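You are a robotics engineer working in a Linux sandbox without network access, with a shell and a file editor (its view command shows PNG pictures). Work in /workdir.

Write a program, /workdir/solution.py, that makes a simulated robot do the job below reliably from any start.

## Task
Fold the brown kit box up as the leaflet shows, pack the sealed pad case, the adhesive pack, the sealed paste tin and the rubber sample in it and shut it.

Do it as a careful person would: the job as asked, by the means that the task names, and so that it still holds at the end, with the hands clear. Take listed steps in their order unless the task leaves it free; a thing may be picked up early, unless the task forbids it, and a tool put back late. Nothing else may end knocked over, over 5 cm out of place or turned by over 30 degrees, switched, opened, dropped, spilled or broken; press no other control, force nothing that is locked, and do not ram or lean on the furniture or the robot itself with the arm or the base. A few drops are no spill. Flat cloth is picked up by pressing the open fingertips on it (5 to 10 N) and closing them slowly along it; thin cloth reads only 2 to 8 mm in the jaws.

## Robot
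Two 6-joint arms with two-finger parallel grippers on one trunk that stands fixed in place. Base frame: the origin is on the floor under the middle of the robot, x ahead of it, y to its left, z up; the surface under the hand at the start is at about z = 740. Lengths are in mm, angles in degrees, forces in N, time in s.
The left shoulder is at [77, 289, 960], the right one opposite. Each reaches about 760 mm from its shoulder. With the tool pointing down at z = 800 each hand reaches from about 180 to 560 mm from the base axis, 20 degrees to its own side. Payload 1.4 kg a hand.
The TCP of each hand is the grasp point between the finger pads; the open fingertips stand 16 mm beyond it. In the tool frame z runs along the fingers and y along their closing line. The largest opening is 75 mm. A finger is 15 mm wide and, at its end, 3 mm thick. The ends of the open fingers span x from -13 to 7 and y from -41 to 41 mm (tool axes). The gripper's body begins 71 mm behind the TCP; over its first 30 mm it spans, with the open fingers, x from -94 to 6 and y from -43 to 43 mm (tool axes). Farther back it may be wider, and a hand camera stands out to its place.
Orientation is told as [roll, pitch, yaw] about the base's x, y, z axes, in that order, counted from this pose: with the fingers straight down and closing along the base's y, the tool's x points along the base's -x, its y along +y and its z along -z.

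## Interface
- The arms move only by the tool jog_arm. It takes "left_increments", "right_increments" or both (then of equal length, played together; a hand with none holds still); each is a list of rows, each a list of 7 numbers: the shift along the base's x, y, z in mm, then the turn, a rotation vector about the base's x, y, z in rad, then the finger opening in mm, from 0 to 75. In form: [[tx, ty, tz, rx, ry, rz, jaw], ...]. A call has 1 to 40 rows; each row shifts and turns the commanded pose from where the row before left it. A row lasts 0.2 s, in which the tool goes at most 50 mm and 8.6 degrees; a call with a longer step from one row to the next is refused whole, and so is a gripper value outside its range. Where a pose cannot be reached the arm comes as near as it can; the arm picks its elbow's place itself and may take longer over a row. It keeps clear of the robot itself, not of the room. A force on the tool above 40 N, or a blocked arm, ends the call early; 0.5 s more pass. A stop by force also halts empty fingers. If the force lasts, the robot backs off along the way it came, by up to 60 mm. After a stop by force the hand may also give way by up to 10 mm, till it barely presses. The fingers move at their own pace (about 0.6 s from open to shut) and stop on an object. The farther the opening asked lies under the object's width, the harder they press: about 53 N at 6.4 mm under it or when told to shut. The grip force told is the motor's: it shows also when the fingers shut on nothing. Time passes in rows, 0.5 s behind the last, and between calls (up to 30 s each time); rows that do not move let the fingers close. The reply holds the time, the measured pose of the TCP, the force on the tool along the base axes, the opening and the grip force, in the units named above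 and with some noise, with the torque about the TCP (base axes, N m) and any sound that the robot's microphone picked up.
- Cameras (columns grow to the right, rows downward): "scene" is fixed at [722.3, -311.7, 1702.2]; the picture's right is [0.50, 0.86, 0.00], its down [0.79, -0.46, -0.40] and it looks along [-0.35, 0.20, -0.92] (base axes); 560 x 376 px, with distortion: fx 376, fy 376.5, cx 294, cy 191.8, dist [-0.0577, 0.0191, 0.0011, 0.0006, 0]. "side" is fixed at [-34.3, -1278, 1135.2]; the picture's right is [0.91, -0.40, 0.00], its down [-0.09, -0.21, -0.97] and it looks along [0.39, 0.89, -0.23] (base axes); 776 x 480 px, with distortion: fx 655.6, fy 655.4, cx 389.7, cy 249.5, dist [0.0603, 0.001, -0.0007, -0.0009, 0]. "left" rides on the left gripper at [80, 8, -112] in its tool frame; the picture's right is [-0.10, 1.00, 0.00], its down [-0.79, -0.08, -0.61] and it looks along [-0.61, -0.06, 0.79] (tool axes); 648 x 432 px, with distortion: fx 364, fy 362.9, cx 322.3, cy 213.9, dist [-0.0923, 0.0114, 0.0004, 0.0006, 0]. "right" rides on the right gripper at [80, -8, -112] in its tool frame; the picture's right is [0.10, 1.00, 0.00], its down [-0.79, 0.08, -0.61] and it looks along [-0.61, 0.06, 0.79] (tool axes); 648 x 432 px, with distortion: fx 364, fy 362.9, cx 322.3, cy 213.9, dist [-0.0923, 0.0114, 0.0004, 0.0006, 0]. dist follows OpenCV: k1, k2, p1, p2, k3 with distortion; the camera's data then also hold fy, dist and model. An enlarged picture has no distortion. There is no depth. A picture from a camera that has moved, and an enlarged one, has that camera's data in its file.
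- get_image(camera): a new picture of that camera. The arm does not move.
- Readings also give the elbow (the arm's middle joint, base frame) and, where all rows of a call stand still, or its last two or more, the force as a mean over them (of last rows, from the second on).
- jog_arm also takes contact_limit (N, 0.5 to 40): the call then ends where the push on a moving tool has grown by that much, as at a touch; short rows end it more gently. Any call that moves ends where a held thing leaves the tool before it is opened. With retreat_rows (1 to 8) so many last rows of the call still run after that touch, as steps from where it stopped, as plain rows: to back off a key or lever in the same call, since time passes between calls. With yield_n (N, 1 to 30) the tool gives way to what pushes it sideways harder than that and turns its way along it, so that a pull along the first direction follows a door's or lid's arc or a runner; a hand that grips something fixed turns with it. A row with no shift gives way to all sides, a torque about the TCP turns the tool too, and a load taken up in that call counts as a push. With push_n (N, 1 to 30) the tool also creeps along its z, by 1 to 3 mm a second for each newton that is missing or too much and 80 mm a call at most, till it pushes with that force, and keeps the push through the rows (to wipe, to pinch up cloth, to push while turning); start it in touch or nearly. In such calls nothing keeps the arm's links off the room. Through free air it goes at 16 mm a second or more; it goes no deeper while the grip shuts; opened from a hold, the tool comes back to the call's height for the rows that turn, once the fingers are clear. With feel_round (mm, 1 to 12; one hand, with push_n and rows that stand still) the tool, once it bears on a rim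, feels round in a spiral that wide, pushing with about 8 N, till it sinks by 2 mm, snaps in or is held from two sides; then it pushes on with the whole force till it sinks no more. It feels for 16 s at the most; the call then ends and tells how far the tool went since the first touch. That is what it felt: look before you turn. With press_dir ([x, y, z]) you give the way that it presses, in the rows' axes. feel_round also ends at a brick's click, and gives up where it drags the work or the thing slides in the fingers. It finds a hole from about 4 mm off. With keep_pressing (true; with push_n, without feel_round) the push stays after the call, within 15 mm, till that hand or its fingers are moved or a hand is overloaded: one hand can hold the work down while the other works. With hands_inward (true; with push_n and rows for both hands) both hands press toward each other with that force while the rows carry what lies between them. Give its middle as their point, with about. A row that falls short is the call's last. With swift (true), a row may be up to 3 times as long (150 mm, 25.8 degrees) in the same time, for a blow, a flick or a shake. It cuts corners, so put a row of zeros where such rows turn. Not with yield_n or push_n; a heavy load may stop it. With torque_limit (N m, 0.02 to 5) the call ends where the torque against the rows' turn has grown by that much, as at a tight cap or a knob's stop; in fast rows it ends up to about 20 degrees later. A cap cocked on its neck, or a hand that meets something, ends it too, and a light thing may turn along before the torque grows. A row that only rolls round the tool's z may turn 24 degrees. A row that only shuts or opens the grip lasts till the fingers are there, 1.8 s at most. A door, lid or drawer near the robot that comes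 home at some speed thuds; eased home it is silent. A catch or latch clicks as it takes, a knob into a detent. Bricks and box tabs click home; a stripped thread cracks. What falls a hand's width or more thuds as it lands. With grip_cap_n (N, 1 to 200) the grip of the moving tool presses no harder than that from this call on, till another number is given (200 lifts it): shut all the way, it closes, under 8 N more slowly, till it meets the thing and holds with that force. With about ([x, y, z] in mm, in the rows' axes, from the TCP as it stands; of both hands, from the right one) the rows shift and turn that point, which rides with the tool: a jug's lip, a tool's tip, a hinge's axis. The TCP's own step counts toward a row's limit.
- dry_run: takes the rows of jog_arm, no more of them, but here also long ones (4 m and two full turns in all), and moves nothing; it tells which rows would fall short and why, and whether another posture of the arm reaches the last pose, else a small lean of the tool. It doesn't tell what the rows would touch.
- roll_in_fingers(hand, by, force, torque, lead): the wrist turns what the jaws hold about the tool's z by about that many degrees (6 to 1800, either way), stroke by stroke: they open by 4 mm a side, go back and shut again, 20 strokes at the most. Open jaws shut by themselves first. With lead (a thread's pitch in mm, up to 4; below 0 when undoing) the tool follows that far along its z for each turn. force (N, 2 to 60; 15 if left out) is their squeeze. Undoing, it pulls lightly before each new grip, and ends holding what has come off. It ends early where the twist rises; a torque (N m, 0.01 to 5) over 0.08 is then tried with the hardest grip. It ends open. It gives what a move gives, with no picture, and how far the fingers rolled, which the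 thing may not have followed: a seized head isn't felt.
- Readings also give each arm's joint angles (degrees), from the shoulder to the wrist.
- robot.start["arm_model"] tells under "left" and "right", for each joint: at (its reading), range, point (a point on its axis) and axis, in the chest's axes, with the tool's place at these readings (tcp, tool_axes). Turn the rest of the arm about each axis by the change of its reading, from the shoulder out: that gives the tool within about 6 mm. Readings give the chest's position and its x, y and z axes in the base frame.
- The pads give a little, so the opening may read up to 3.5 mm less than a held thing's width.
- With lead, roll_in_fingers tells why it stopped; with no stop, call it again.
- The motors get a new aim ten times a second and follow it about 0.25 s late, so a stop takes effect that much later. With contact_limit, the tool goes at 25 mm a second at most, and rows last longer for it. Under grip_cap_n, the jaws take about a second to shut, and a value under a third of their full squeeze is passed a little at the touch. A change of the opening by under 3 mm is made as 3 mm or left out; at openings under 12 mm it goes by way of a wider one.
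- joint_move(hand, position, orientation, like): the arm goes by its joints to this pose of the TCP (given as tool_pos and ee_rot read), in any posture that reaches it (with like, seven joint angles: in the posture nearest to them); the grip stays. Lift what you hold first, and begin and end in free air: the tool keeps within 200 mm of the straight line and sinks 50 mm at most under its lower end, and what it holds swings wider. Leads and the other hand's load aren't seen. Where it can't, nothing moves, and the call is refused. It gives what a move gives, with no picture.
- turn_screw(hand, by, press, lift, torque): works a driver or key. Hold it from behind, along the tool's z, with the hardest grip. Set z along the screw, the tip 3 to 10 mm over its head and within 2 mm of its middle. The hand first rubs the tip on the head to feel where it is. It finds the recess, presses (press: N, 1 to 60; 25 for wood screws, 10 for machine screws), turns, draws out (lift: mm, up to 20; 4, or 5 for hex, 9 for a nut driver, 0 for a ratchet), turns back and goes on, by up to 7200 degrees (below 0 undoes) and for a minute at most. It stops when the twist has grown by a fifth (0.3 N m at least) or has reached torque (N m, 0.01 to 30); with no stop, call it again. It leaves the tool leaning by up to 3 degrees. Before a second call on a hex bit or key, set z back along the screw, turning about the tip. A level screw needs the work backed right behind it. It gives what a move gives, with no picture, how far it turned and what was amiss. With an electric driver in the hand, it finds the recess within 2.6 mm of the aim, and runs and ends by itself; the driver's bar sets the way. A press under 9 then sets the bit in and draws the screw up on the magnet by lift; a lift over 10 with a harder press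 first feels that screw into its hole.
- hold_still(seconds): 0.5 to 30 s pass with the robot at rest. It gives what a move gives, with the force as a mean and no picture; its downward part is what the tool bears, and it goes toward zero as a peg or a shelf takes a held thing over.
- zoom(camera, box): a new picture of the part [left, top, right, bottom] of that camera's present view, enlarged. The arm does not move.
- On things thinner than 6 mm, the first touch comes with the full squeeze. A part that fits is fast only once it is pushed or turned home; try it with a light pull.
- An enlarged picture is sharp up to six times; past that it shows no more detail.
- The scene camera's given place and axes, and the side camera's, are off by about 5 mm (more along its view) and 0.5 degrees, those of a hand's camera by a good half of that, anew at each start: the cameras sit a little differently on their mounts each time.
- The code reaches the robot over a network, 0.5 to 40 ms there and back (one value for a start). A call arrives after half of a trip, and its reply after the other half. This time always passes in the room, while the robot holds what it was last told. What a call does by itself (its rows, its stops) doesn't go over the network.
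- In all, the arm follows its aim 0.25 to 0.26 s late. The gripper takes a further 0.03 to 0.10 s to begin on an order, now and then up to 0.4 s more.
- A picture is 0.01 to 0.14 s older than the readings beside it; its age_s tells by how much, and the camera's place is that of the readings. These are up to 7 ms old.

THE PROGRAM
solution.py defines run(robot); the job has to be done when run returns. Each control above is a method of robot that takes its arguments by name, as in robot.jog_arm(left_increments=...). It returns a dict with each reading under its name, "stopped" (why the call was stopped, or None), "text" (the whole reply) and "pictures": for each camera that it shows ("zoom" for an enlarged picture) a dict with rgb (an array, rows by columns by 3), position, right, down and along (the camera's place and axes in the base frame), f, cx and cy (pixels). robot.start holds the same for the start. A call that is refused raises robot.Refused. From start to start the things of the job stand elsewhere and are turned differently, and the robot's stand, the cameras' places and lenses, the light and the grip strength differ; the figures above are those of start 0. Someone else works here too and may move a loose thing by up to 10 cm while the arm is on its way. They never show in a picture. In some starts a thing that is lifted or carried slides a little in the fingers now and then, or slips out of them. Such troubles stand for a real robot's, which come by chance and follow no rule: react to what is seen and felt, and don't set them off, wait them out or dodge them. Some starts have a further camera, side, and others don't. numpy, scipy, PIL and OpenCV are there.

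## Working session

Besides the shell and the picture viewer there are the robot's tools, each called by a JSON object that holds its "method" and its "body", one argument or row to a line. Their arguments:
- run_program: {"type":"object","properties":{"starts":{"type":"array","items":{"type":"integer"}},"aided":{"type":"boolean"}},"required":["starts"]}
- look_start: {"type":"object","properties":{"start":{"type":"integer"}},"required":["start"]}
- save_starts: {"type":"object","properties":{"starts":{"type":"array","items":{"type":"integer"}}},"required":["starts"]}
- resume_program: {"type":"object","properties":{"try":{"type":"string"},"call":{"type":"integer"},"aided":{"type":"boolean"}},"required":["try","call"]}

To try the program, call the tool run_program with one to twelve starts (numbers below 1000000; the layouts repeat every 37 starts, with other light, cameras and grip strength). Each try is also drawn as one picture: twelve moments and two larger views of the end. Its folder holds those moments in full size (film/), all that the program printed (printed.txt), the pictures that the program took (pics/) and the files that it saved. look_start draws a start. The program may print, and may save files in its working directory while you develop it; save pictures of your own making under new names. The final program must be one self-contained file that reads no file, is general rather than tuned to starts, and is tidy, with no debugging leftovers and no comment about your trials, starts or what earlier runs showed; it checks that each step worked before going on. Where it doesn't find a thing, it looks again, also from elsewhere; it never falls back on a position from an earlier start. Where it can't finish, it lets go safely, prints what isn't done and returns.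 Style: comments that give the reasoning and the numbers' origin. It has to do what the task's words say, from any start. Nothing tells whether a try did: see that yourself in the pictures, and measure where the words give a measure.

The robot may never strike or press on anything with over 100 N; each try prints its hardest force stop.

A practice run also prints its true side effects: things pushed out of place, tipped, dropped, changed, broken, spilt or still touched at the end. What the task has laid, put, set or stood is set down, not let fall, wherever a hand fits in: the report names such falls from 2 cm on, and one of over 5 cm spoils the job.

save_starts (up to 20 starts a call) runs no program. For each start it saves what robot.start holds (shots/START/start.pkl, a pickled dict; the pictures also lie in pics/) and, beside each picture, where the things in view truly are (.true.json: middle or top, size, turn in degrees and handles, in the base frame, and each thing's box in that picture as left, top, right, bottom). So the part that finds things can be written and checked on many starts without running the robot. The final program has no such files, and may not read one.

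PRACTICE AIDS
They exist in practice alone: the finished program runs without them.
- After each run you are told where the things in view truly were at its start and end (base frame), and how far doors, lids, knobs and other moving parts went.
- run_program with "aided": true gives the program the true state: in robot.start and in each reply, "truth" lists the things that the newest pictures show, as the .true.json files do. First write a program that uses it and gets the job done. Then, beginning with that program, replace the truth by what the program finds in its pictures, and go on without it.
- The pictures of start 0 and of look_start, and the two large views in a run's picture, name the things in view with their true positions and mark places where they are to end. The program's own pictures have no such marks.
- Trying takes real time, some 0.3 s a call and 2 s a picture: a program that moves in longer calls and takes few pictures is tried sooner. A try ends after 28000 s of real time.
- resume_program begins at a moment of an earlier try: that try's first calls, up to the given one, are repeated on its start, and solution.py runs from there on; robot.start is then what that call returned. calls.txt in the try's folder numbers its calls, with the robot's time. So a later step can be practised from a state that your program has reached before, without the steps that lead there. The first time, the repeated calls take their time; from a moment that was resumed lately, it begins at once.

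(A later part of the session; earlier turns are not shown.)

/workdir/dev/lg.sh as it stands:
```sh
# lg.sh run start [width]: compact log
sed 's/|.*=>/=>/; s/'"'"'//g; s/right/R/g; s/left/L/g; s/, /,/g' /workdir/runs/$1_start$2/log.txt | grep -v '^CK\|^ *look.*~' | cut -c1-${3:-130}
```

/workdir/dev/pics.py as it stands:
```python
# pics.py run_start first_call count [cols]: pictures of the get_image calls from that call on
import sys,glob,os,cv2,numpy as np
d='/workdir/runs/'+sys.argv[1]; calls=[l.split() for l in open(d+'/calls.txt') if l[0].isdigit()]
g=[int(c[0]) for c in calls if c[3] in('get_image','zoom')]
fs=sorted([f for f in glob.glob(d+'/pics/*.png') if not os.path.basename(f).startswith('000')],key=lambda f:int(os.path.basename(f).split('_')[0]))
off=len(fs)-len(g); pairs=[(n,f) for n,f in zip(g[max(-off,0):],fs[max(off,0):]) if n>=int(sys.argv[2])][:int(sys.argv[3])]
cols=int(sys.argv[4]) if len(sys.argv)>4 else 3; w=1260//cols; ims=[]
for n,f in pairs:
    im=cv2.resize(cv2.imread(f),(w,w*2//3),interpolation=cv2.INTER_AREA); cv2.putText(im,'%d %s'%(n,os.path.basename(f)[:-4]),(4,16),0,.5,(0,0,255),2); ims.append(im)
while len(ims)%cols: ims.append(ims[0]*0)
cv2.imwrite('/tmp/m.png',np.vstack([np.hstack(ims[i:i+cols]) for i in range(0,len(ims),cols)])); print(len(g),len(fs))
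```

```bash
cd /workdir; python3 dev/pics.py 107_start175 792 6 3; cat src/5_ctl.py
```

```text
223 223


# ---------------------------------------------------------------- driving the arms

class Arm:
    """Aims the joints beyond their goal by just what friction and the wanted force take away."""

    def __init__(self, hand, reply):
        self.hand = hand
        self.cal = np.zeros(18)
        self.jaw = 75.
        self.read(reply)
        self.restart()
        self.adrift = False

    def read(self, reply):
        self.R = Rotation.from_euler('xyz', reply[self.hand + '_ee_rot'], degrees=True).as_matrix() @ DOWN
        self.p = np.array(reply[self.hand + '_tool_pos']) + self.R @ TIP
        self.q = ik(self.hand, self.p, self.R)[0]
        self.gap = reply[self.hand + '_finger_gap']

    def restart(self):
        """After a stop the robot's command is where the hand stands, give or take a few mm."""
        self.sent, self.adrift = (self.p, self.R), True
        self.aim, self.goal, self.drag, self.wrench = self.q, self.q, np.zeros(6), np.zeros(6)

    def links(self):
        return self.q + sag(self.hand, self.q) + play(self.aim - self.q)

    def pose(self):
        return true_pose(self.hand, self.links(), self.cal)

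    def key(self):
        return Key(*true_pose(self.hand, self.goal + sag(self.hand, self.goal), self.cal), self.jaw, self.wrench)

    def carries(self):
        return self.jaw == 0 and self.gap > 13

    def placed(self, points):
        foot = shoulder(self.hand) - 40 * UP
        return foot + (points - foot) @ turn(self.cal[15:]).T + self.cal[12:15]

    def shape(self, *keys):
        """The arm's balls and the guard's, as it stands or at each of these keys."""
        q, aim, jaw = self.goal[None], self.aim[None], np.array([self.jaw])
        if keys:
            p, R, jaw, wrench = (np.array([key[i] for key in keys], float) for i in range(4))
            q = link_angles(self.hand, p, R, self.cal)[0]
            aim = q + give(self.hand, q + self.cal[:6], wrench)
        return self.placed(arm_balls(self.hand, q + self.cal[:6], jaw)[0]), guard_balls(*arm_balls(self.hand, aim, jaw))

    def rows_to(self, aim, jaw):
        p, R = fk(self.hand, aim)[:2]
        shift = (p - R @ TIP) - (self.sent[0] - self.sent[1] @ TIP)
        spin = turn_of(R @ self.sent[1].T)
        count = int(max(norm(shift) / 49, norm(spin) / 8.5)) + 1
        self.sent, self.aim, self.jaw = (p, R), aim, float(jaw)
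        return [[*(shift / count).tolist(), *np.radians(spin / count).tolist(), self.jaw]] * count

    def rows(self, links, jaws, wrenches):
        rows = []
        for q, extra, jaw in zip(links - sag(self.hand, links), give(self.hand, links + self.cal[:6], wrenches), jaws):
            self.drag = np.clip(self.drag + 8 * (q - self.goal), -DRAG_DOWN - LASH, DRAG_UP + LASH)
            self.goal = q
            rows += self.rows_to(q + self.drag + extra, jaw)
        self.wrench = wrenches[-1]
        return rows

    def force(self):
        """The force that the tip exerts, from the joints' lag; friction makes it unsure by some 3 N."""
        weight = 1 / np.array([.45, 1.8, 1.3, .14, .14, .14]) * STIFF
        per_newton = give(self.hand, np.tile(self.q, (3, 1)), np.eye(6)[:3])
        return np.linalg.lstsq((per_newton * weight).T, (self.aim - self.q) * weight, rcond=None)[0]


PARK = {'left': Key(np.array([270., 350, 930]), tool(0), 75), 'right': Key(np.array([230., -520, 950]), tool(-45), 75)}


class Rig:
    def __init__(self, robot):
        self.robot = robot
        self.reply = robot.start
        self.arms = {hand: Arm(hand, robot.start) for hand in HANDS}
        self.room = Room(self.arms)
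        self.belief = Belief()
        self.clicks = 0

    def take(self, reply):
        self.reply = reply
        for arm in self.arms.values():
            arm.read(reply)
        self.clicks += 'click' in (reply.get('heard') or '')

    def send(self, hand, rows, rest=0, others=(), **settings):
        """Plays the rows, and those of the other hand beside them."""
        plays = {hand: rows, OTHER[hand]: list(others)} if others else {hand: rows}
        count = max(len(rows), len(others)) + rest
        plays = {name: own + [[0.] * 6 + [self.arms[name].jaw]] * (count - len(own)) for name, own in plays.items()}
        for i in range(0, count, 40):
            self.take(self.robot.jog_arm(**{name + '_increments': own[i:i + 40] for name, own in plays.items()}, **settings))
            short = [f'{name}: {value}' for name, value in self.reply.items() if 'reach' in name]
            if self.reply['stopped'] or short:
                for name, own in plays.items():
                    self.arms[name].jaw = own[i:i + 40][-1][6]
                for name in HANDS if self.reply['stopped'] else plays:
                    self.arms[name].restart()
                raise Stopped(f"{hand} hand: {self.reply['stopped'] or short[0]}")

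    def move(self, hand, keys, step=12., rest=0, brace=0., **settings):
        """Straight through the keys, `step` mm a row. The other hand takes up the share `brace` of the level push."""
        arm, other = self.arms[hand], self.arms[OTHER[hand]]
        path = between([arm.key(), *keys], step, min(6., step / 2), 2 if brace else 4)
        links, others = link_angles(hand, path.p, path.R, arm.cal)[0], ()
        if brace:
            still = np.tile(link_angles(other.hand, *other.key()[:2], other.cal)[0], (len(links), 1))
            others = other.rows(still, [other.jaw] * len(links), -brace * path.wrench * [1, 1, 0, 0, 0, 0])
        self.send(hand, arm.rows(links, path.jaw, path.wrench), rest, others, **settings)

    def insist(self, hand, key, *pace, **settings):
        """Card that gives way between the fingers is reported as a lost load; the move then goes on."""
        for _ in range(3):
            try:
                return self.move(hand, [key], *pace, **settings)
            except Stopped as stop:
                if 'held thing' not in str(stop):
                    raise

    def wait(self, seconds):
        self.take(self.robot.hold_still(seconds=seconds))

    def settle(self, hand, tolerance=.8):
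        """Nudges the joints that friction has left short of their goal."""
        arm = self.arms[hand]
        for _ in range(4):
            if norm(arm.pose()[0] - arm.key().p) < tolerance:
                return
            lag = arm.aim - arm.q
            error = arm.goal - arm.q - play(lag)
            drag = np.where(error > 0, DRAG_UP, -DRAG_DOWN)
            # A joint that already pulls the right way needs only the rest added; any other has to
            # cross its friction first.
            aim = np.where(lag * np.sign(error) > .6 * np.abs(drag), arm.aim + error, arm.goal + .85 * drag)
            aim = np.where(np.abs(error) > .06, aim, arm.aim)
            arm.drag = aim - arm.goal
            self.send(hand, arm.rows_to(aim, arm.jaw), 1)

    def route(self, hand, key):
        """A way through free air: up as far as needed, across by the joints, and down."""
        arm, best = self.arms[hand], (-np.inf, None)
        ends = [arm.key(), key]
        first, last = arm.goal + sag(hand, arm.goal), link_angles(hand, key.p, key.R, arm.cal)[0]
        at_ends = [self.room.margin_of_joints(hand, q[None], q[None], Key(None, None, np.array([end.jaw])))
                   for q, end in zip((first, last), ends)]
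        ways = product((0, 50, 120, 220), (0, 50, 120, 220), (0, 70), (0, 70))
        for *lifts, inward, ahead in sorted(ways, key=sum):
            vias = []
            for end, lift in zip(ends, lifts):
                toward = (shoulder(hand) - end.p) * [1, 1, 0]
                p = end.p + lift * UP + (inward * toward / norm(toward) + ahead * EX) * min(lift / 120, 1)
                vias.append(link_angles(hand, p, end.R, arm.cal)[0].clip(Q_LOW + 6, Q_HIGH - 6) if lift else None)
            corners = [q for q in (first, *vias, last) if q is not None]
            links = []
            for a, b in zip(corners, corners[1:]):
                (p0, p1), (R0, R1) = fk(hand, np.array([a, b]))[:2]
                count = int(max(norm(p1 - p0) / 35, norm(turn_of(R1 @ R0.T)) / 7, np.abs(b - a).max() / 7)) + 1
                links += list(np.linspace(a, b, count + 1)[1:])
            links = np.array(links)
            jaws = np.interp(np.linspace(0, 1, len(links) + 1)[1:], [.3, .7], [arm.jaw, key.jaw])
            fine = np.concatenate([(links + np.r_[[first], links[:-1]]) / 2, links])
            margin = self.room.margin_of_joints(hand, fine, fine, Key(None, None, np.r_[jaws, jaws]), need=best[0])
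            # The hand cuts corners at this speed, so 20 mm is wanted, but no more than the ends have.
            if margin > best[0] + .5:
                best = margin, (links, jaws)
            if margin > min(20, min(at_ends) - 1):
                break
        return best[0] - min(at_ends[0], -1.5), best[1]

    def travel(self, hand, key, rest=0):
        arm = self.arms[hand]
        for _ in range(3):
            margin, (links, jaws) = self.route(hand, key)
            if margin < -3:
                self.escape(hand)
                continue
            try:
                self.send(hand, arm.rows(links, jaws, np.zeros((len(links), 6))), rest, grip_cap_n=200)
            except Stopped:
                if norm(arm.key().p - key.p) > 15:
                    continue
            if arm.adrift:    # only a move by the joints sets the command outright
                p, R = arm.sent
                angles = Rotation.from_matrix(R @ DOWN).as_euler('xyz', degrees=True)
                self.take(self.robot.joint_move(hand=hand, position=(p - R @ TIP).tolist(), orientation=angles.tolist(),
                                                like=list(self.reply[hand + '_joint angles'])))
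                arm.adrift = False
            return
        raise Stopped(f'no free way for the {hand} hand')

    def park(self, hand):
        if norm(self.arms[hand].key().p - PARK[hand].p) > 30:
            self.travel(hand, PARK[hand])

    def escape(self, hand, jaw=75):
        """After a move that went wrong: opens and draws back, from wherever the hand stands. Fingers that
        are shut on nothing stay so."""
        jaw = 0 if self.arms[hand].gap < 1 else jaw
        for _ in range(3):
            p, R = self.arms[hand].key()[:2]
            try:
                self.move(hand, [Key(p, R, jaw)], rest=2, grip_cap_n=200)
                self.move(hand, [Key(p + (TABLE + 95 - p[2]).clip(10) * (UP - R[:, 2]) / (1 - R[2, 2]), R, jaw)])
                return
            except Stopped:
                continue

    @contextmanager
    def backing_off(self, *hands):
        """If a move ends early, these hands let go and draw back. The box may have slid; the caller looks next."""
        try:
            yield
        except Stopped as stop:
            print('Backing off.', stop)
            for hand in hands:
                self.escape(hand)
            self.belief.moved(15)
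            self.room.unrest += 1

    def picture(self, camera, data=None):
        """A new picture, with both arms and what they carry blanked out of it."""
        picture = Picture(camera, data or self.robot.get_image(camera=camera)['pictures'][camera])
        if camera in HANDS:    # the camera's place tells where the arm has come to rest
            arm, (place, axes) = self.arms[camera], MOUNT[camera]
            arm.R = picture.axes @ axes.T
            arm.p = picture.position - arm.R @ place
            arm.q = ik(camera, arm.p, arm.R)[0]
            picture.links = arm.links()
        eye, axes = self.belief.camera(picture)
        for hand, arm in self.arms.items():
            balls = arm.placed(arm_balls(hand, (arm.links() + arm.cal[:6])[None], np.array([arm.gap]))[0][0])
            picture.hide(balls, RADII + (4 if hand == camera else 8), eye, axes)
            if arm.carries():
                picture.hide(arm.pose()[0][None], [42], eye, axes)
        return picture

    def believe(self):
        self.room.box_is(self.belief.box())
        for hand, arm in self.arms.items():
            arm.cal = self.belief.x[Belief.PART[hand]]

    def look(self, camera, picture=None, states=()):
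        """Brings the belief up to date with a new picture. Returns the fit, or None if the box is not seen.
        `states` are other angles that some creases may well have."""
        picture = picture or self.picture(camera)
        belief, rivals = deepcopy(self.belief), []
        fit = belief.update(picture)
        if fit.astray.any() or fit.share < .7:    # an earlier fit may have been wrong, or a crease has crept
            rival = deepcopy(self.belief)
            rival.loosen('angles', 12. * CARRIES[fit.astray].any(0) * rival.loose * (rival.x[Belief.PART['angles']] > 3))
            rivals.append((rival, 12, 12))
        for state in states:
            rivals.append((deepcopy(self.belief), 5, 2))
            for name, angle in state.items():
                rivals[-1][0].folded(name, angle, 12)
        for rival, mm, tries in rivals:
            rival.moved(mm)
            again = rival.update(picture, tries)
            if again.share >= GOOD_FIT and (again.score > fit.score + 3 or fit.share < GOOD_FIT):
                belief, fit = rival, again
        if fit.share < GOOD_FIT:    # someone may have moved the box
            pictures = [self.picture('scene'), picture]
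            belief.search(pictures, 140, 42)
            fit = [belief.update(one) for one in pictures][-1]
        if fit.share < GOOD_FIT:
            return None
        self.belief = belief
        self.believe()
        return fit
```

View /tmp/m.png

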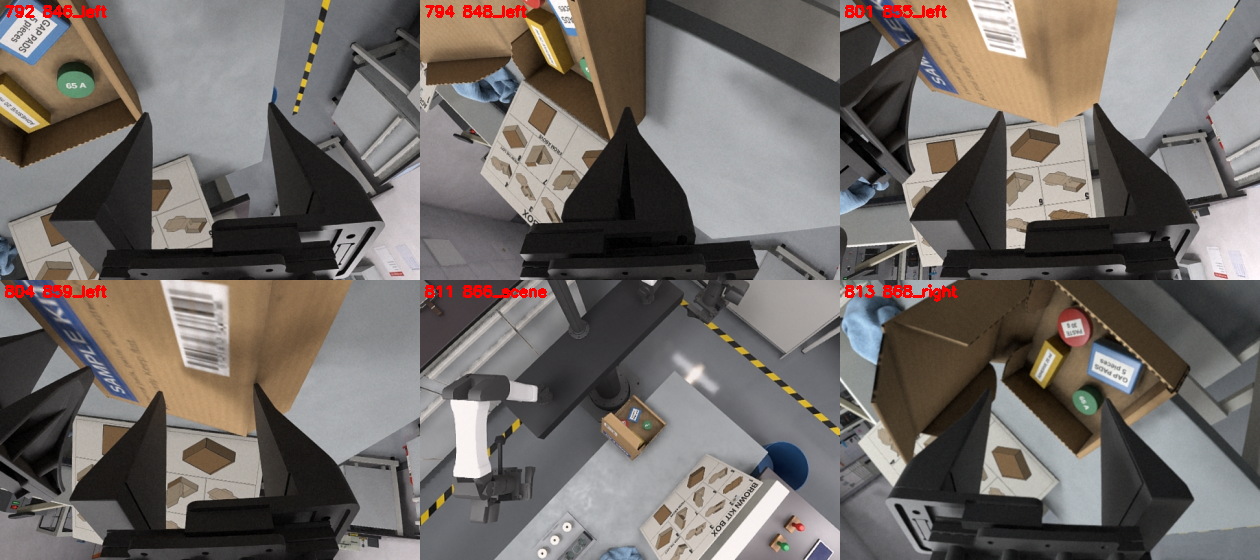

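```bash
cd /workdir; ls runs/107_start175 | head -30; ls runs/107_start175/film; sed -n '790,812p' runs/107_start175/calls.txt | cut -c1-200; cat dev/off.py; cat src/6_job.py src/9z_run.py
```

```text
calls.txt
ck_1.pkl
ck_2.pkl
ck_3.pkl
ck_4.pkl
ck_5.pkl
ck_6.pkl
ck_7.pkl
ck_fail.pkl
film
film.png
log.txt
looks.pkl
pics
printed.txt
solution.py
00_0s.png
01_92s.png
02_247s.png
03_565s.png
04_791s.png
05_1158s.png
06_1514s.png
07_1741s.png
08_1987s.png
09_2177s.png
10_2356s.png
11_2418s.png
790 1482.0 s jog_arm
791 1484.4 s jog_arm
792 1484.4 s get_image
793 1488.7 s jog_arm
794 1488.8 s get_image
795 1491.4 s jog_arm
796 1494.0 s jog_arm
797 1502.5 s jog_arm
798 1506.4 s jog_arm
799 1508.0 s jog_arm
800 1512.1 s jog_arm
801 1512.1 s get_image
802 1513.9 s jog_arm
803 1516.7 s jog_arm
804 1516.7 s get_image
805 1524.2 s jog_arm
806 1528.0 s jog_arm
807 1529.5 s jog_arm
808 1531.2 s jog_arm
809 1534.5 s jog_arm
810 1537.1 s jog_arm
811 1537.1 s get_image
812 1546.0 s jog_arm
import sys,pickle,glob,json,time
for f in sorted(glob.glob('/workdir/src/[0-9]*.py')): exec(compile(open(f).read(),f,'exec'))
np.set_printoptions(precision=1,suppress=True,linewidth=200)
exec(open('/workdir/dev/tl.py').read())
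class FR:
    def __init__(s,st): s.start=st
def setpose(a,key):
    q=link_angles(a.hand,key.p,key.R,a.cal)[0]; a.q=a.goal=q; a.aim=q+give(a.hand,q,key.wrench); a.jaw=key.jaw; a.p,a.R=fk(a.hand,q)[:2]; a.sent=(a.p,a.R)
exec(open('/workdir/dev/furn.py').read())
def fake(i):
    s,th=load(i); c,y=boxpose(th); b=Rig(FR(s)); b.room.box=Box([*c,wrap(np.degrees(y))]); furnish(b,i,th)
    for h in HANDS: setpose(b.arms[h],PARK[h])
    return b
def overlay(bel,pic,fit=None):
    eye,axes=bel.camera(pic); e=visible_edges(bel.box(),eye); q=pic.pixels(e.point,eye,axes)
    im=((np.exp(pic.logs)-12)*(.6+.4*pic.free[...,None])).clip(0,255).astype(np.uint8)[...,::-1].copy()
    for (x,y),w,o in zip(q,e.wide,e.outline): cv2.circle(im,(int(x*8),int(y*8)),9,(0,0,255) if w else (255,0,255) if o else (255,80,0),-1,cv2.LINE_AA,3)
    return im
def sheet(ims,cols,w=480):
    ims=[cv2.resize(a,(w,w*2//3),interpolation=cv2.INTER_AREA) for a in ims]
    while len(ims)%cols: ims.append(ims[0]*0)
    cv2.imwrite('/tmp/m.png',np.vstack([np.hstack(ims[i:i+cols]) for i in range(0,len(ims),cols)]))
import zlib,os
def looks(run):
    d=sorted(glob.glob(f'/workdir/runs/{run}*'))[0]; L=pickle.loads(zlib.decompress(open(d+'/looks.pkl','rb').read())); J=[]
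    for f in sorted(glob.glob(d+'/pics/*.json'),key=lambda f:int(os.path.basename(f).split('_')[0])):
        if 'true' in f or 'zoom' in f: continue
        j=json.load(open(f)); J.append((f,j))
    out=[]; k=0
    for cam,links,free,x,P,x1,(pos,truth) in L:
        m=[i for i in range(len(J)) if J[i][0].endswith(cam+'.json') and norm(np.array(J[i][1]['position'])-pos)<.08]
        if not m or cam=='scene': out.append(None); continue
        i=next((i for i in m if i>k),m[-1]); k=i; f,j=J[i]
        def make(f=f,j=j,cam=cam,links=links,free=free,x=x,P=P):
            j=dict(j,rgb=cv2.imread(f[:-4]+'png')[...,::-1]); p=Picture(cam,j); p.links=links; p.free=np.unpackbits(free)[:p.free.size].reshape(p.free.shape).astype(np.float32)
            b=Belief(); b.x,b.P=x.copy(),P.astype(float); return p,b
        out.append((os.path.basename(f)[:-5],make,truth,x1))
    return [o for o in out if o]
def ckload(run,name):
    st=pickle.load(open(sorted(glob.glob(f'/workdir/runs/{run}*'))[0]+f'/ck_{name}.pkl','rb')); b=Rig.__new__(Rig); b.arms={}
    for h in HANDS: b.arms[h]=Arm.__new__(Arm); b.arms[h].__dict__.update(st['a'][h])
    b.room=Room(b.arms); b.belief=Belief(); b.belief.x,b.belief.P=st['x'],st['P']; b.room.bench=Bench(*(*st['bench'],st['bench'][2]+700)[:5]); b.believe()
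    for k,d in st.get('things',{}).items(): b.room.things[k]=Thing.__new__(Thing); b.room.things[k].__dict__.update({'packed':d['middle'][2]-d['size'][2]/2>741,**d})
    return b
def JT(hand,q):
    p,R,P,A=fk(hand,q); return np.concatenate([cross(A,p-R@TIP-P)/1000,A],-1)


# ---------------------------------------------------------------- finding the blank

def view_key(room, hand, point, spin=0, tilt=0, side=0):
    """A pose over `point`, turned against the arm's plane as asked. If there is no room for that, the
    hand comes toward its shoulder and looks out from there."""
    toward = (shoulder(hand) - point) * [1, 1, 0]
    azimuth = azimuth_of(hand, point)
    for share in np.arange(0, 1, .05):
        key = Key(point + toward * share / 2, tool(0, 40 * share, azimuth) @ DOWN @ tool(azimuth + spin, tilt, azimuth + side), 75)
        if room.margin(hand, [key]) > 10:
            return key
    return None


def inspect(rig, hand, *names, sure=2., states=()):
    """Looks from where most is learnt, until these creases are known to `sure` degrees. If the first look
    leaves one in doubt, it may be anywhere."""
    room, seen = rig.room, False
    rig.believe()
    for tried in range(4):
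        if tried == 2 and not seen:
            rig.park(hand)
            hand = OTHER[hand]
        arm = rig.arms[hand]
        middle = np.mean([room.box.crease(name)[0] for name in names] or [room.box.origin], 0) * [1, 1, 0] + TABLE * UP
        views, fit = [], None
        for dx, dy, z, spin, tilt, side in room.random.uniform([-120, -120, 75, -100, 0, 0], [80, 120, 190, 100, 40, 360], (90, 6)):
            p = middle + [dx, dy, z]
            key = Key(p, tool(azimuth_of(hand, p) + spin, tilt, side), 75)
            q, slack = link_angles(hand, key.p, key.R, arm.cal)
            if slack > 25 and (q > Q_LOW + 8).all() and (q < Q_HIGH - 8).all():
                views.append((rig.belief.doubt_after(hand, key) + np.abs(q - arm.goal).max() / 120, key))
        for _, key in sorted(views, key=lambda view: view[0]):
            if room.margin(hand, [key], need=10) > 10 and rig.route(hand, key)[0] > 0:
                rig.travel(hand, key, 1)
                fit = rig.look(hand, states=states)
                break
        if fit and all(rig.belief.doubt(name) < sure and (seen or not fit.astray[list(PANELS).index(name)]) for name in names):
            return
        seen = seen or fit is not None
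        states = states or [{name: angle} for name in names for angle in (5, 30, 55, 80, 105)]
    if not seen:
        raise Trouble('the box is not to be seen')


def recognise(rig, hand, names, rows, sure):
    """After work that may have ended anywhere along these rows of angles. The scene camera looks first,
    so that the hand knows what to keep clear of."""
    states = [dict(zip(names, row)) for row in rows]
    rig.believe()
    for parked in (OTHER[hand], hand):
        rig.park(parked)
    rig.look('scene', states=states)
    inspect(rig, hand, *names, sure=sure, states=states)


def spot(rig, picture, names=KINDS, leeway=1.):
    """Notes where the things in this picture lie, and returns their names. Where one lies, no leaflet stands."""
    found, room = set(), rig.room
    for name in names:
        thing = find_thing(picture, *rig.belief.camera(picture), name, TABLE, leeway)
        if thing is not None:
            if np.abs(room.box.local(thing.middle)).max() < 88:
                thing = find_thing(picture, *rig.belief.camera(picture), name, FLOOR, 2 * leeway) or thing
            room.things[name] = thing
            behind = thing.rim()[thing.rim()[:, 0] > room.bench.back - 5, 1].min(initial=np.inf)
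            room.bench = room.bench._replace(end=np.clip(behind - 15, room.bench.left - 190, room.bench.end))
            found.add(name)
    return found


def survey(rig):
    """Finds the blank, and calibrates each arm on it: six views that turn every wrist joint both ways."""
    room, belief = rig.room, rig.belief
    pictures = [rig.picture(camera, rig.robot.start['pictures'][camera]) for camera in ('right', 'scene')]
    belief.search(pictures[::-1], 230, 56)
    for picture in pictures[::-1]:
        belief.update(picture)
    rig.believe()
    room.bench = find_bench([(picture, *belief.camera(picture)) for picture in pictures], room.box)
    for hand in ('right', 'left'):
        rig.park(OTHER[hand])
        seen = 0
        for spin, tilt, side, v, z in ((0, 0, 0, 0, 150), (70, 20, 60, 20, 130), (30, 30, 0, -20, 120),
                                       (-30, 25, -70, 0, 130), (-75, 15, -40, 20, 110), (0, 20, 80, 30, 100)):
            key = view_key(room, hand, room.box.point(-50, v + 20 * SIDE[hand], z), spin, tilt, side)
            if key is not None:
                rig.travel(hand, key, 2)
                pictures.append(rig.picture(hand))
                seen += rig.look(hand, pictures[-1]) is not None
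        if seen < 4:
            raise Trouble(f'the {hand} camera did not find the blank')
    rig.travel('left', view_key(room, 'left', room.box.origin + [-60, 270, 200]), 1)
    close = spot(rig, rig.picture('left'))
    rig.park('left')
    pictures.append(rig.picture('scene'))
    rig.look('scene', pictures[-1])
    views = [(picture, *rig.belief.camera(picture)) for picture in pictures]
    room.bench = find_bench(views, room.box)._replace(end=room.bench.end)
    spot(rig, pictures[-1], set(KINDS) - close)


# ---------------------------------------------------------------- the job

STEPS = (('find the blank', survey), ('raise the side walls', raise_sides), ('fold the ears in', fold_ears),
         ('roll the front wall over', fold_front), ('fold the wings and the flap', fold_wings),
         ('raise the lid', raise_lid), ('pack the four things', pack), ('shut the lid', shut_lid))


def clear_hands(rig):
    for hand in HANDS:
        with suppress(Trouble, rig.robot.Refused):
            if rig.arms[hand].jaw < 75 or rig.arms[hand].wrench.any():
                rig.escape(hand)
    for hand in HANDS:
        with suppress(Trouble, rig.robot.Refused):
            rig.park(hand)


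def attempt(rig, step):
    """Each step starts from what it sees, so one that went wrong can be begun again. Returns the last trouble."""
    trouble = None
    for tried in range(4):
        rig.room.unrest = 2. * tried
        try:
            if isinstance(trouble, NoRoom):
                put_aside(rig)
            return step(rig)
        except Exception as error:    # whatever it was, the hands have to let go
            print('Beginning the step anew:', error)
            trouble = error
            clear_hands(rig)
            rig.belief.moved(10)
            rig.look('scene')
    return trouble


def run(robot):
    rig = Rig(robot)
    for i, (_, step) in enumerate(STEPS):
        trouble = attempt(rig, step)
        if trouble:
            print(f'Stopped: {trouble}. Not done:', ', '.join(name for name, _ in STEPS[i:]))
            return
    clear_hands(rig)
    print('The box is folded, packed and shut.')
```

```bash
cd /workdir; ls -lt --time-style=+%H:%M runs | head -50; cat b3.sh; cat dev/f1.py 2>/dev/null | head -60
```

```text
total 668
drwxr-xr-x 4 agent agent 4096 16:28 107_start175
drwxr-xr-x 4 agent agent 4096 16:16 107_start179
drwxr-xr-x 4 agent agent 4096 16:14 107_start169
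drwxr-xr-x 4 agent agent 4096 16:14 107_start180
drwxr-xr-x 4 agent agent 4096 16:12 107_start164
drwxr-xr-x 4 agent agent 4096 16:12 107_start171
drwxr-xr-x 4 agent agent 4096 16:12 107_start181
drwxr-xr-x 4 agent agent 4096 16:11 107_start153
drwxr-xr-x 4 agent agent 4096 16:11 107_start177
drwxr-xr-x 4 agent agent 4096 16:09 107_start182
drwxr-xr-x 4 agent agent 4096 16:08 107_start158
drwxr-xr-x 4 agent agent 4096 16:06 107_start176
drwxr-xr-x 4 agent agent 4096 15:23 106_start139
drwxr-xr-x 4 agent agent 4096 15:14 106_start120
drwxr-xr-x 4 agent agent 4096 15:14 106_start115
drwxr-xr-x 4 agent agent 4096 15:13 106_start130
drwxr-xr-x 4 agent agent 4096 15:13 106_start131
drwxr-xr-x 4 agent agent 4096 15:12 106_start125
drwxr-xr-x 4 agent agent 4096 15:10 106_start123
drwxr-xr-x 4 agent agent 4096 15:10 106_start137
drwxr-xr-x 4 agent agent 4096 15:09 106_start135
drwxr-xr-x 4 agent agent 4096 15:08 106_start126
drwxr-xr-x 4 agent agent 4096 15:05 106_start134
drwxr-xr-x 4 agent agent 4096 15:02 106_start138
drwxr-xr-x 4 agent agent 4096 14:32 105_start82
drwxr-xr-x 4 agent agent 4096 13:46 104_start38
drwxr-xr-x 4 agent agent 4096 13:33 103_start82
drwxr-xr-x 4 agent agent 4096 13:07 102_start82
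drwxr-xr-x 4 agent agent 4096 12:20 102_start38
drwxr-xr-x 4 agent agent 4096 12:14 102_start110
drwxr-xr-x 4 agent agent 4096 12:13 102_start93
drwxr-xr-x 4 agent agent 4096 12:12 102_start87
drwxr-xr-x 4 agent agent 4096 12:12 102_start99
drwxr-xr-x 4 agent agent 4096 12:11 102_start81
drwxr-xr-x 4 agent agent 4096 12:07 102_start80
drwxr-xr-x 4 agent agent 4096 12:06 102_start96
drwxr-xr-x 4 agent agent 4096 12:06 102_start76
drwxr-xr-x 4 agent agent 4096 12:02 102_start77
drwxr-xr-x 4 agent agent 4096 11:46 102_start85
drwxr-xr-x 4 agent agent 4096 11:04 101_start67
drwxr-xr-x 4 agent agent 4096 10:45 101_start54
drwxr-xr-x 4 agent agent 4096 10:41 101_start37
drwxr-xr-x 4 agent agent 4096 10:41 101_start72
drwxr-xr-x 4 agent agent 4096 10:39 101_start55
drwxr-xr-x 4 agent agent 4096 10:34 101_start38
drwxr-xr-x 4 agent agent 4096 09:32 100_start35
drwxr-xr-x 4 agent agent 4096 09:30 099_start36
drwxr-xr-x 4 agent agent 4096 09:30 099_start35
drwxr-xr-x 4 agent agent 4096 09:15 098_start0
# b3.sh exp run:ck ...   embeds several checkpoints; the harness picks the one that matches the resumed moment
cd /workdir; cat src/[0-9]*.py dev/dbg2.py dev/$1.py > solution.py; shift
python3 - "$@" >> solution.py <<'P'
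import zlib,base64,glob,sys
L=[base64.b64encode(zlib.compress(open(sorted(glob.glob('runs/%s*'%a.split(':')[0]),key=len)[0]+'/ck_%s.pkl'%a.split(':')[1],'rb').read())).decode() for a in sys.argv[1:]]
print('CK=%r'%(L or None))
P
python3 -c "import ast;ast.parse(open('solution.py').read())"

def traced(f,what):
    def g(b,*a):
        p0=tpose(b); mv=b.move; print(f.__name__,*[x.name+str(x.pose.round()) if isinstance(x,Thing) else round(x) if isinstance(x,float) else x for x in a],'n%d'%b.robot.n,b.room.box.pose.round(),end='\n    ')
        def move(h,ks,*x,**k):
            try: mv(h,ks,*x,**k)
            finally: print(h[0]+'%.0f'%b.arms[h].gap,what(b),end=' | ')
        b.move=move
        try: return f(b,*a)
        finally: del b.move; print('=>',what(b),'d',*(tpose(b)-p0).astype(int),'t%.0f'%b.robot.t)
    return g
def LID_(b): return hs(b,'back','lid','flap')
lift_lid=traced(lift_lid,LID_); tuck_lid=traced(tuck_lid,LID_); roll_front=traced(roll_front,lambda b:hs(b,'front','top','inner'))
_carry=traced(carry,lambda b:'')
def tthing(b,n):
    t=b.robot.T.get(n) or b.robot.T.get('sealed '+n); return np.r_[t['centre'],t.get('yaw',0)].round() if t else None
def carry(b,thing,*a):
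    t0=tthing(b,thing.name); r=_carry(b,thing,*a); print('    true',t0,'->',tthing(b,thing.name),'hoped',r.pose.round()); return r
_mr=make_room
def make_room(b,planner,*a,**k):
    t=time.process_time()
    try: return _mr(b,planner,*a,**k)
    except Trouble: print('   no room at',b.room.box.pose.round(),b.room.bench,{short(k):round(v) for k,v in b.room.box.angles.items() if v>3}); raise
    finally: t=time.process_time()-t; t>25 and print('   cpu',planner.__name__,round(t))
PATIENCE=2500
def shown(f):
    def g(b):
        try: return f(b)
        except Trouble: raise
        except Exception: say(traceback.format_exc()[-700:]); raise
    return g
STEPS=[(n,shown(f)) for n,f in STEPS]
def run(robot):
    b=rig(robot); DBG['errs']=1; done=b.extra.setdefault('done',0)
    try:
        for i,(what,step) in list(enumerate(STEPS))[done:globals().get('LAST',done+globals().get('MORE',9))]:
            trouble=attempt(b,step)
            if trouble: ck(b,'fail'); say('STOP',what,trouble); break
            b.extra['done']=i+1; print('==',what,ang(b),b.room.box.pose.round(),tpose(b).round(),np.round(b.room.bench) if i==0 else ''); ck(b,str(i+1))
        else:
            clear_hands(b); b.picture('scene'); say('DONE',ang(b))
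        zoom_at(b,'scene',b.room.box.point(0,0,30),220)
    except Exception: say(traceback.format_exc()[-900:]); ck(b,'fail')
    dump()
```

```bash
cd /workdir; for s in 153 181; do sh dev/lg.sh 107 $s 200 | awk '/Climb flap/{f=1} /== pack the four/{f=0} f{print}' | cut -c1-200 | head -24; done
```

```text
Climb flap (R,0,-1,2) => 50 d 7 8 0 t788
Climb fw (R,0,1,46) => 80 d 8 -1 -1 t820
shift [ 417. -156.   -3.] (near,0,1,0) => 90 d 11 -14 0 t838
Lift nw (R,0,-1,40) => 11 d -1 -1 0 t866
Lift nw (R,0,-1,40) => 26 d -1 0 0 t890
  ! 453 arrive R: R out of reach,approached as far as the arm can: row 1 (row 1: 
  ! 454 arrive R: R out of reach,approached as far as the arm can: row 1 (row 1: 
  ! 455 arrive R: R out of reach,approached as far as the arm can: row 1 (row 1: 
Climb nw (R,0,1,40) => 26 d 0 0 0 t893
Beginning the step anew: no free way for the R hand
  ! 469 move R: r 3 (R): the force on the tool passed its limit at 40 N (the rea
Backing off. R hand: stopped in row 3 (R hand): the force on the tool passed its limit at 40 N (the readings are from after the stop); the commanded pose is now the measured one
Climb nw (R,0,1,40) => 43 d 11 -1 2 t920
Climb nw (R,0,1,40) => 68 d 0 0 2 t952
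Flatten nw (R,0,1,40) => 62 d 29 6 2 t994
Flatten nw (R,0,1,35) => 92 d 3 2 1 t1037
shift [ 320. -213.   10.] (far,-50,-1,20) => 89 d 0 0 0 t1066
shift [ 320. -213.   10.] (far,-50,-1,20) => 89 d -141 -60 6 t1109
   cpu plan_pinch 46
Flatten fw (R,0,1,35) => 97 d -6 0 -1 t1148
== fold the wings and the flap front=90 top=90 inner=89 flap=49 near=89 nfe=90 nbe=91 nw=92 far=89 ffe=90 fbe=91 fw=97 [ 313. -213.    9.] [ 315. -217.    9.] 
shift [ 356. -194.    0.] (far,0,1,0) => 89 d 45 16 -9 t1170
lift_lid -15 (-30,76) n591 [ 358. -196.    0.]
    l49 -0,0,49 | l9 0,0,49 | l9 0,0,49 | r0 0,15,39 | r0 0,4,40 | l9 50,4,40 | l50 50,4,40 | l50 50,4,40 |    look 609 scene 0.95 flap:50/40~1
Climb flap (R,0,-1,2) => 52 d 1 11 1 t939
Climb nw (R,-30,-1,34) => 71 d -2 0 0 t971
Flatten nw (R,30,-1,40) => 88 d 3 1 2 t1007
Flatten nw (R,0,1,40) => 97 d 0 1 0 t1047
shift [ 320. -231.   10.] (far,0,1,0) => 90 d -58 -50 8 t1078
Flatten fw (R,0,1,40) => 96 d -5 -1 0 t1113
== fold the wings and the flap front=90 top=92 inner=87 flap=52 near=90 nfe=90 nbe=90 nw=97 far=90 ffe=90 fbe=91 fw=96 [ 315. -234.   10.] [ 325. -233.   10.] 
shift [ 340. -182.    0.] (far,0,1,0) => 90 d 26 53 -10 t1135
lift_lid -15 (-38,84) n588 [ 340. -180.   -0.]
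    l50 -0,0,52 | l9 -0,0,52 | l9 -0,0,52 | r0 -0,14,46 | r0 -0,1,44 | l9 49,1,44 | l50 49,1,44 | l50 49,1,44 |    look 605 scene 0.97 flap:52/44~1 lid:7/-0~4 back:30/39~3
=> 39,-0,44 d 1 -1 0 t1189
== raise the lid front=90 top=91 inner=89 back=39 flap=44 near=90 nfe=90 nbe=91 nw=97 far=90 ffe=90 fbe=91 fw=96 [ 344. -181.    0.] [ 352. -181.    0.] 
shift [320. -93.   0.] (far,0,-1,0) => 90 d -23 85 0 t1213
carry pad case[497.  35.  78.] False L 25 62 -12 pad case[ 360. -136.  405.] 315 n624 [320. -96.  -0.]
    l75  =>  d 0 0 0 t1262
    true [507.  35. 749.  76.] -> [ 366. -132.  752.   44.] hoped [ 360. -136.  405.]
carry adhesive pack[628.  83.  39.] False L 42 32 15 adhesive pack[281. -69. 270.] 270 n654 [321. -99.  -0.]
    l58  =>  d 1 0 0 t1309
    true [ 636.   83.  750. -141.] -> [287. -60. 753.  90.] hoped [281. -70. 270.]
carry adhesive pack[281. -61.  90.] False L 15 32 -90 adhesive pack[ 280. -138.  450.] 270 n678 [321. -98.  -0.]
    =>  d 0 0 0 t1319
    true [287. -60. 753.  90.] -> [287. -60. 753.  90.] hoped [281. -61.  90.]
carry adhesive pack[281. -62.  91.] True L 15 32 -89 adhesive pack[ 282. -138.  450.] 270 n682 [323. -99.  -0.]
    l58  | l58  | l32  | l31  | l31  |    look 693 L 0.98 nw:93/97~1
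```

```bash
cd /workdir; for d in runs/10[1-6]_start*; do grep -A1 -m1 '^tuck_lid' $d/log.txt | tr '\n' ' ' | sed 's/  */ /g' | cut -c1-190 | sed "s#^#${d#runs/} #"; echo; done | grep -v '^$'; sed -n 1,110p src/3_plan.py
```

```text
101_start37 tuck_lid -28 -15 n834 [ 362. -170. -11.] l0 36,3,48 | r75 36,3,48 | r75 36,3,48 | r75 36,3,48 | r75 36,3,48 | r75 36,3,48 | r75 36,3,48 | Backing off. no free way for the right hand 
101_start54 tuck_lid -15 -15 n722 [439. -68. -0.] l0 39,4,48 | r58 91,63,48 | l0 90,63,48 | l57 90,63,48 | l57 88,73,95 | look 734 left 0.85 flap:86/95~1 
101_start55 tuck_lid -15 -15 n714 [391. -36. 2.] l0 39,2,52 | r58 90,61,52 | l0 90,61,52 | l58 90,61,52 | l58 86,74,93 | look 726 left 0.76 flap:100/94~2 lid:64/74~1 
101_start72 tuck_lid -15 -15 n674 [ 369. -149. 0.] l0 38,3,47 | r58 91,66,47 | l0 91,66,47 | l59 91,66,47 | l59 88,75,92 | look 686 left 0.83 flap:86/92~1 
102_start110 tuck_lid -28 -15 n860 [ 393. -145. -1.] look 863 left 0.95 nw:94/98~1 
102_start38 tuck_lid -28 0 n637 [399. -90. 0.] l0 38,-1,46 | r58 91,40,46 | l0 91,40,46 | look 646 left 0.81 flap:48/57~1 lid:33/40~1 back:95/91~1 nbe:93/99~1 fbe:91/96~0 fw:86/81~1 
102_start76 tuck_lid -15 -15 n703 [418. -12. 3.] l0 39,-0,52 | r58 90,58,52 | l0 90,58,52 | l58 90,59,52 | l58 88,71,97 | l58 88,93,87 | l58 88,93,87 | r58 88,93,87 | look 723 right 0.80 flap:62/87~1 
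102_start77 tuck_lid -15 -15 n592 [403. -32. -1.] l0 40,3,53 | r58 91,62,52 | l0 90,62,52 | l58 90,61,52 | l58 89,70,103 | look 604 left 0.80 lid:64/70~1 
102_start80 tuck_lid -15 -15 n650 [411. 3. 1.] l0 38,-1,52 | r58 90,59,52 | l0 90,60,52 | l58 90,60,52 | l58 88,72,97 | l58 88,93,86 | l58 88,93,86 | r58 88,93,86 | look 670 right 0.88 lid:87/93~1 flap:
102_start81 tuck_lid -28 -15 n731 [ 392. -128. 1.] l0 38,3,40 | r58 91,63,40 | l0 90,63,40 | l59 90,63,40 | l59 89,75,91 | look 744 left 0.78 flap:87/91~1 
102_start82 tuck_lid -15 -15 n1580 [389. -46. 2.] look 1582 left 0.95 top:89/86~0 inner:90/94~0 
102_start87 tuck_lid -15 -15 n789 [ 378. -118. -0.] look 792 left 0.99 top:90/93~0 inner:90/86~0 flap:52/43~1 fbe:92/87~0 
102_start93 tuck_lid -28 -15 n834 [ 398. -136. -0.] look 837 left 0.97 flap:52/48~1 
102_start96 tuck_lid 0 0 n672 [ 319. -121. 2.] look 674 left 0.97 flap:51/46~1 
102_start99 tuck_lid -28 -15 n760 [449. -91. -2.] l0 38,-1,48 | r58 90,57,48 | l0 90,57,48 | l57 90,60,48 | l57 90,74,90 | look 773 left 0.80 flap:98/90~2 
106_start115 tuck_lid 0 0 n870 [ 318. -116. 0.] l0 39,-0,49 | r58 90,57,49 | l0 90,56,49 | look 879 left 0.86 back:96/90~1 lid:28/56~1 
106_start120 tuck_lid -15 0 n818 [ 358. -110. -1.] l0 37,-1,45 | r59 90,57,45 | l0 90,57,45 | l58 90,61,45 | l59 89,72,95 | l58 88,94,85 | l58 88,94,85 | r59 88,94,85 | look 836 scene 0.93 back:82/88~1 
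106_start123 tuck_lid -15 -15 n802 [401. -29. -0.] l0 39,2,50 | r58 91,60,50 | l0 91,60,50 | l58 91,60,50 | l59 90,70,96 | l58 89,92,88 | l58 88,92,88 | r58 88,93,87 | look 822 right 0.89 flap:72/87~2 
106_start125 tuck_lid -28 0 n762 [447. -49. -24.] l0 38,-0,46 | r58 91,55,46 | l0 91,55,46 | l58 91,59,46 | l58 86,75,85 | look 774 left 0.67 flap:107/85~2 lid:71/75~1 
106_start126 tuck_lid -28 -15 n745 [430. -50. -24.] l0 39,-0,51 | r59 90,61,51 | l0 90,61,51 | l58 90,62,51 | l58 88,74,90 | look 757 left 0.78 flap:99/90~2 
106_start130 tuck_lid -15 0 n890 [389. -86. 3.] l0 38,3,39 | r58 90,60,40 | l0 90,59,40 | l56 90,60,40 | l57 90,71,96 | l59 88,94,86 | l59 88,94,86 | r58 88,94,86 | look 911 right 0.85 lid:84/94~1 flap:7
106_start131 tuck_lid -15 0 n877 [ 337. -112. -0.] l0 38,3,39 | r58 90,61,40 | l0 90,61,40 | look 887 left 0.72 flap:36/40~1 
106_start135 tuck_lid -15 -15 n738 [369. 27. 1.] l0 39,-0,53 | r59 91,58,52 | l0 90,58,52 | l58 90,60,52 | l58 87,72,93 | l58 88,93,87 | l58 88,93,87 | r59 88,93,87 | look 758 right 0.85 flap:56/87~1 
106_start137 tuck_lid 0 0 n768 [322. -85. -1.] l0 40,3,52 | r58 90,58,52 | l0 90,58,52 | l58 90,60,52 | l58 88,71,100 | l58 88,93,87 | l58 88,93,87 | r58 88,93,87 | look 789 right 0.91 nbe:85/90~1 
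106_start139 tuck_lid -15 -15 n763 [422. -39. 0.] l0 39,3,47 | r59 90,59,47 | l0 90,59,47 | l58 90,59,47 | l58 86,73,87 | look 775 left 0.77 lid:69/73~1 


# ---------------------------------------------------------------- room for the arms

# A key pose of a hand: tip, tool axes, finger opening, and the force and moment that it exerts.
# `folds` names the creases that this move changes, with their angles at this key.
Key = namedtuple('Key', 'p R jaw wrench folds', defaults=(np.zeros(6), {}))


def wrench_at(force, lever=np.zeros(3)):
    return np.r_[force, cross(lever, force)]


def finger_balls():
    """A finger is a flat wedge: straight on the camera's side, sloping at 45 degrees on the other."""
    balls = []
    for depth in (1.3, 6, 11, 16, 22, 28, 35, 43, 52, 64):
        r = np.interp(depth, [0, 28, 52, 64], [2.5, 7.5, 18, 24]) / 2
        back = np.interp(depth, [0, 28, 52, 64], [-7, -33, -57, -88]) + 1.4 * r
        balls += [(x, r, -depth, r) for x in np.linspace(back, 6 - r, int((6 - r - back) / max(1.6 * r, 7)) + 2)]
    return np.array(balls)


FINGER = finger_balls()
FINGERS = 2 * len(FINGER)
PALM = np.array([(x, y, -91, 14) for x in (-6, -31, -56, -81) for y in (-31, 0, 31)]
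                + [(-44, 0, z, 30) for z in (-121, -151, -182, -196)]
                + [(82, 0, -131, 22), (50, 0, -134, 10), (20, 0, -134, 10)])
RADII = np.r_[FINGER[:, 3], FINGER[:, 3], PALM[:, 3], 34, 34, 34, 36, 36, np.full(8, 36)]


def arm_balls(hand, q, jaw):
    """Centres of the balls that fill the fingers, the hand and the forearm; and the joints' points."""
    p, R, P, A = fk(hand, q)
    finger = FINGER[:, :3] + jaw[:, None, None] / 2 * EY
    own = np.concatenate([finger, finger * [1, -1, 1], np.broadcast_to(PALM[:, :3], (len(q), len(PALM), 3))], 1)
    links = [P[:, 4] - 30 * A[:, 4], P[:, 4] - 58 * A[:, 4], (P[:, 4] + P[:, 3]) / 2 - 45 * A[:, 4],
             P[:, 3] - 12 * A[:, 3], P[:, 3] + 12 * A[:, 3]]
    links += [P[:, 3] + (P[:, 2] - P[:, 3]) * t for t in np.linspace(.12, 1, 8)]
    return np.concatenate([p[:, None] + own @ np.swapaxes(R, 1, 2), np.stack(links, 1)], 1), P


# The robot's own guard is coarser than that: it keeps the two wrists' joints 150 mm apart, and the
# arms 42 mm ahead of the platform under the trunk (both found with dry_run).
GUARD_RADII = np.r_[72, 72, np.full(6, 53), 50]


def guard_balls(balls, P):
    fore = [P[:, 3] + (P[:, 2] - P[:, 3]) * t for t in np.linspace(.2, 1, 6)]
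    return np.stack([P[:, 4], P[:, 3], *fore, balls[:, FINGERS + 16]], 1)


def platform_gap(balls):
    out = np.stack([balls[..., 0] - 192, np.abs(balls[..., 1]) - 424, np.abs(balls[..., 2] - 825) - 45], -1)
    return norm(np.maximum(out, 0)) + np.minimum(out.max(-1), 0) - RADII


def least_gap(one, other, radii):
    """Between two arms' balls, each at several poses. Only balls near the other arm's are paired."""
    def near(own, to):
        keep = ((own > to.min((0, 1)) - 180) & (own < to.max((0, 1)) + 180)).all(-1)
        return own[keep], np.broadcast_to(radii, keep.shape)[keep]

    (a, a_radii), (b, b_radii) = near(one, other), near(other, one)
    return ((cdist(a, b) - b_radii).min(1, initial=np.inf) - a_radii).min(initial=np.inf)


def beyond(gap, wanted):
    """The room past what is wanted. Less than that counts as a tight fit, down to -4 for no gap at all."""
    return min(gap, 0) + max(gap - wanted, 4 * (max(gap, 0) / wanted - 1))


def between(keys, step, step_turn, step_force=np.inf):
    """The keys with poses put in between, as one Key of arrays. The first key is left out."""
    p, R, jaw, wrench = (np.array([key[i] for key in keys], float) for i in range(4))
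    spin = turn_of(R[1:] @ np.swapaxes(R[:-1], 1, 2))
    counts = np.ceil(np.max([norm(np.diff(p, axis=0)) / step, norm(spin) / step_turn,
                             norm(np.diff(wrench[:, :3], axis=0)) / step_force], 0) + 1e-6).astype(int)
    i = np.repeat(np.arange(len(counts)), counts)
    t = np.concatenate([np.arange(1, n + 1) / n for n in counts])

    def blend(values):
        return (values[i].T * (1 - t) + values[i + 1].T * t).T

    names = {name for key in keys for name in key.folds}
    folds = {name: blend(np.array([key.folds.get(name, np.nan) for key in keys])) for name in names}
    return Key(blend(p), turn(spin[i] * t[:, None]) @ R[i], blend(jaw), blend(wrench), folds)


# The x of the bench's front edge and of the leaflet's foot, the y beyond which the tube rack stands,
# and the ys at which the leaflet and the bench end.
Bench = namedtuple('Bench', 'edge back right end left')


class Room:
    """What is known of the bench, and how well a move fits in it."""

    def __init__(self, arms):
        self.arms = arms
        self.box = self.bench = None
        self.things, self.lifts = {}, dict.fromkeys(HINGES, 0)
        self.random, self.unrest = np.random.default_rng(0), 0.

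    def parked(self, hand):
        return self.arms[hand].shape(PARK[hand])

    def outside(self):
        return [thing for thing in self.things.values() if not thing.packed]

    def box_is(self, box):
```

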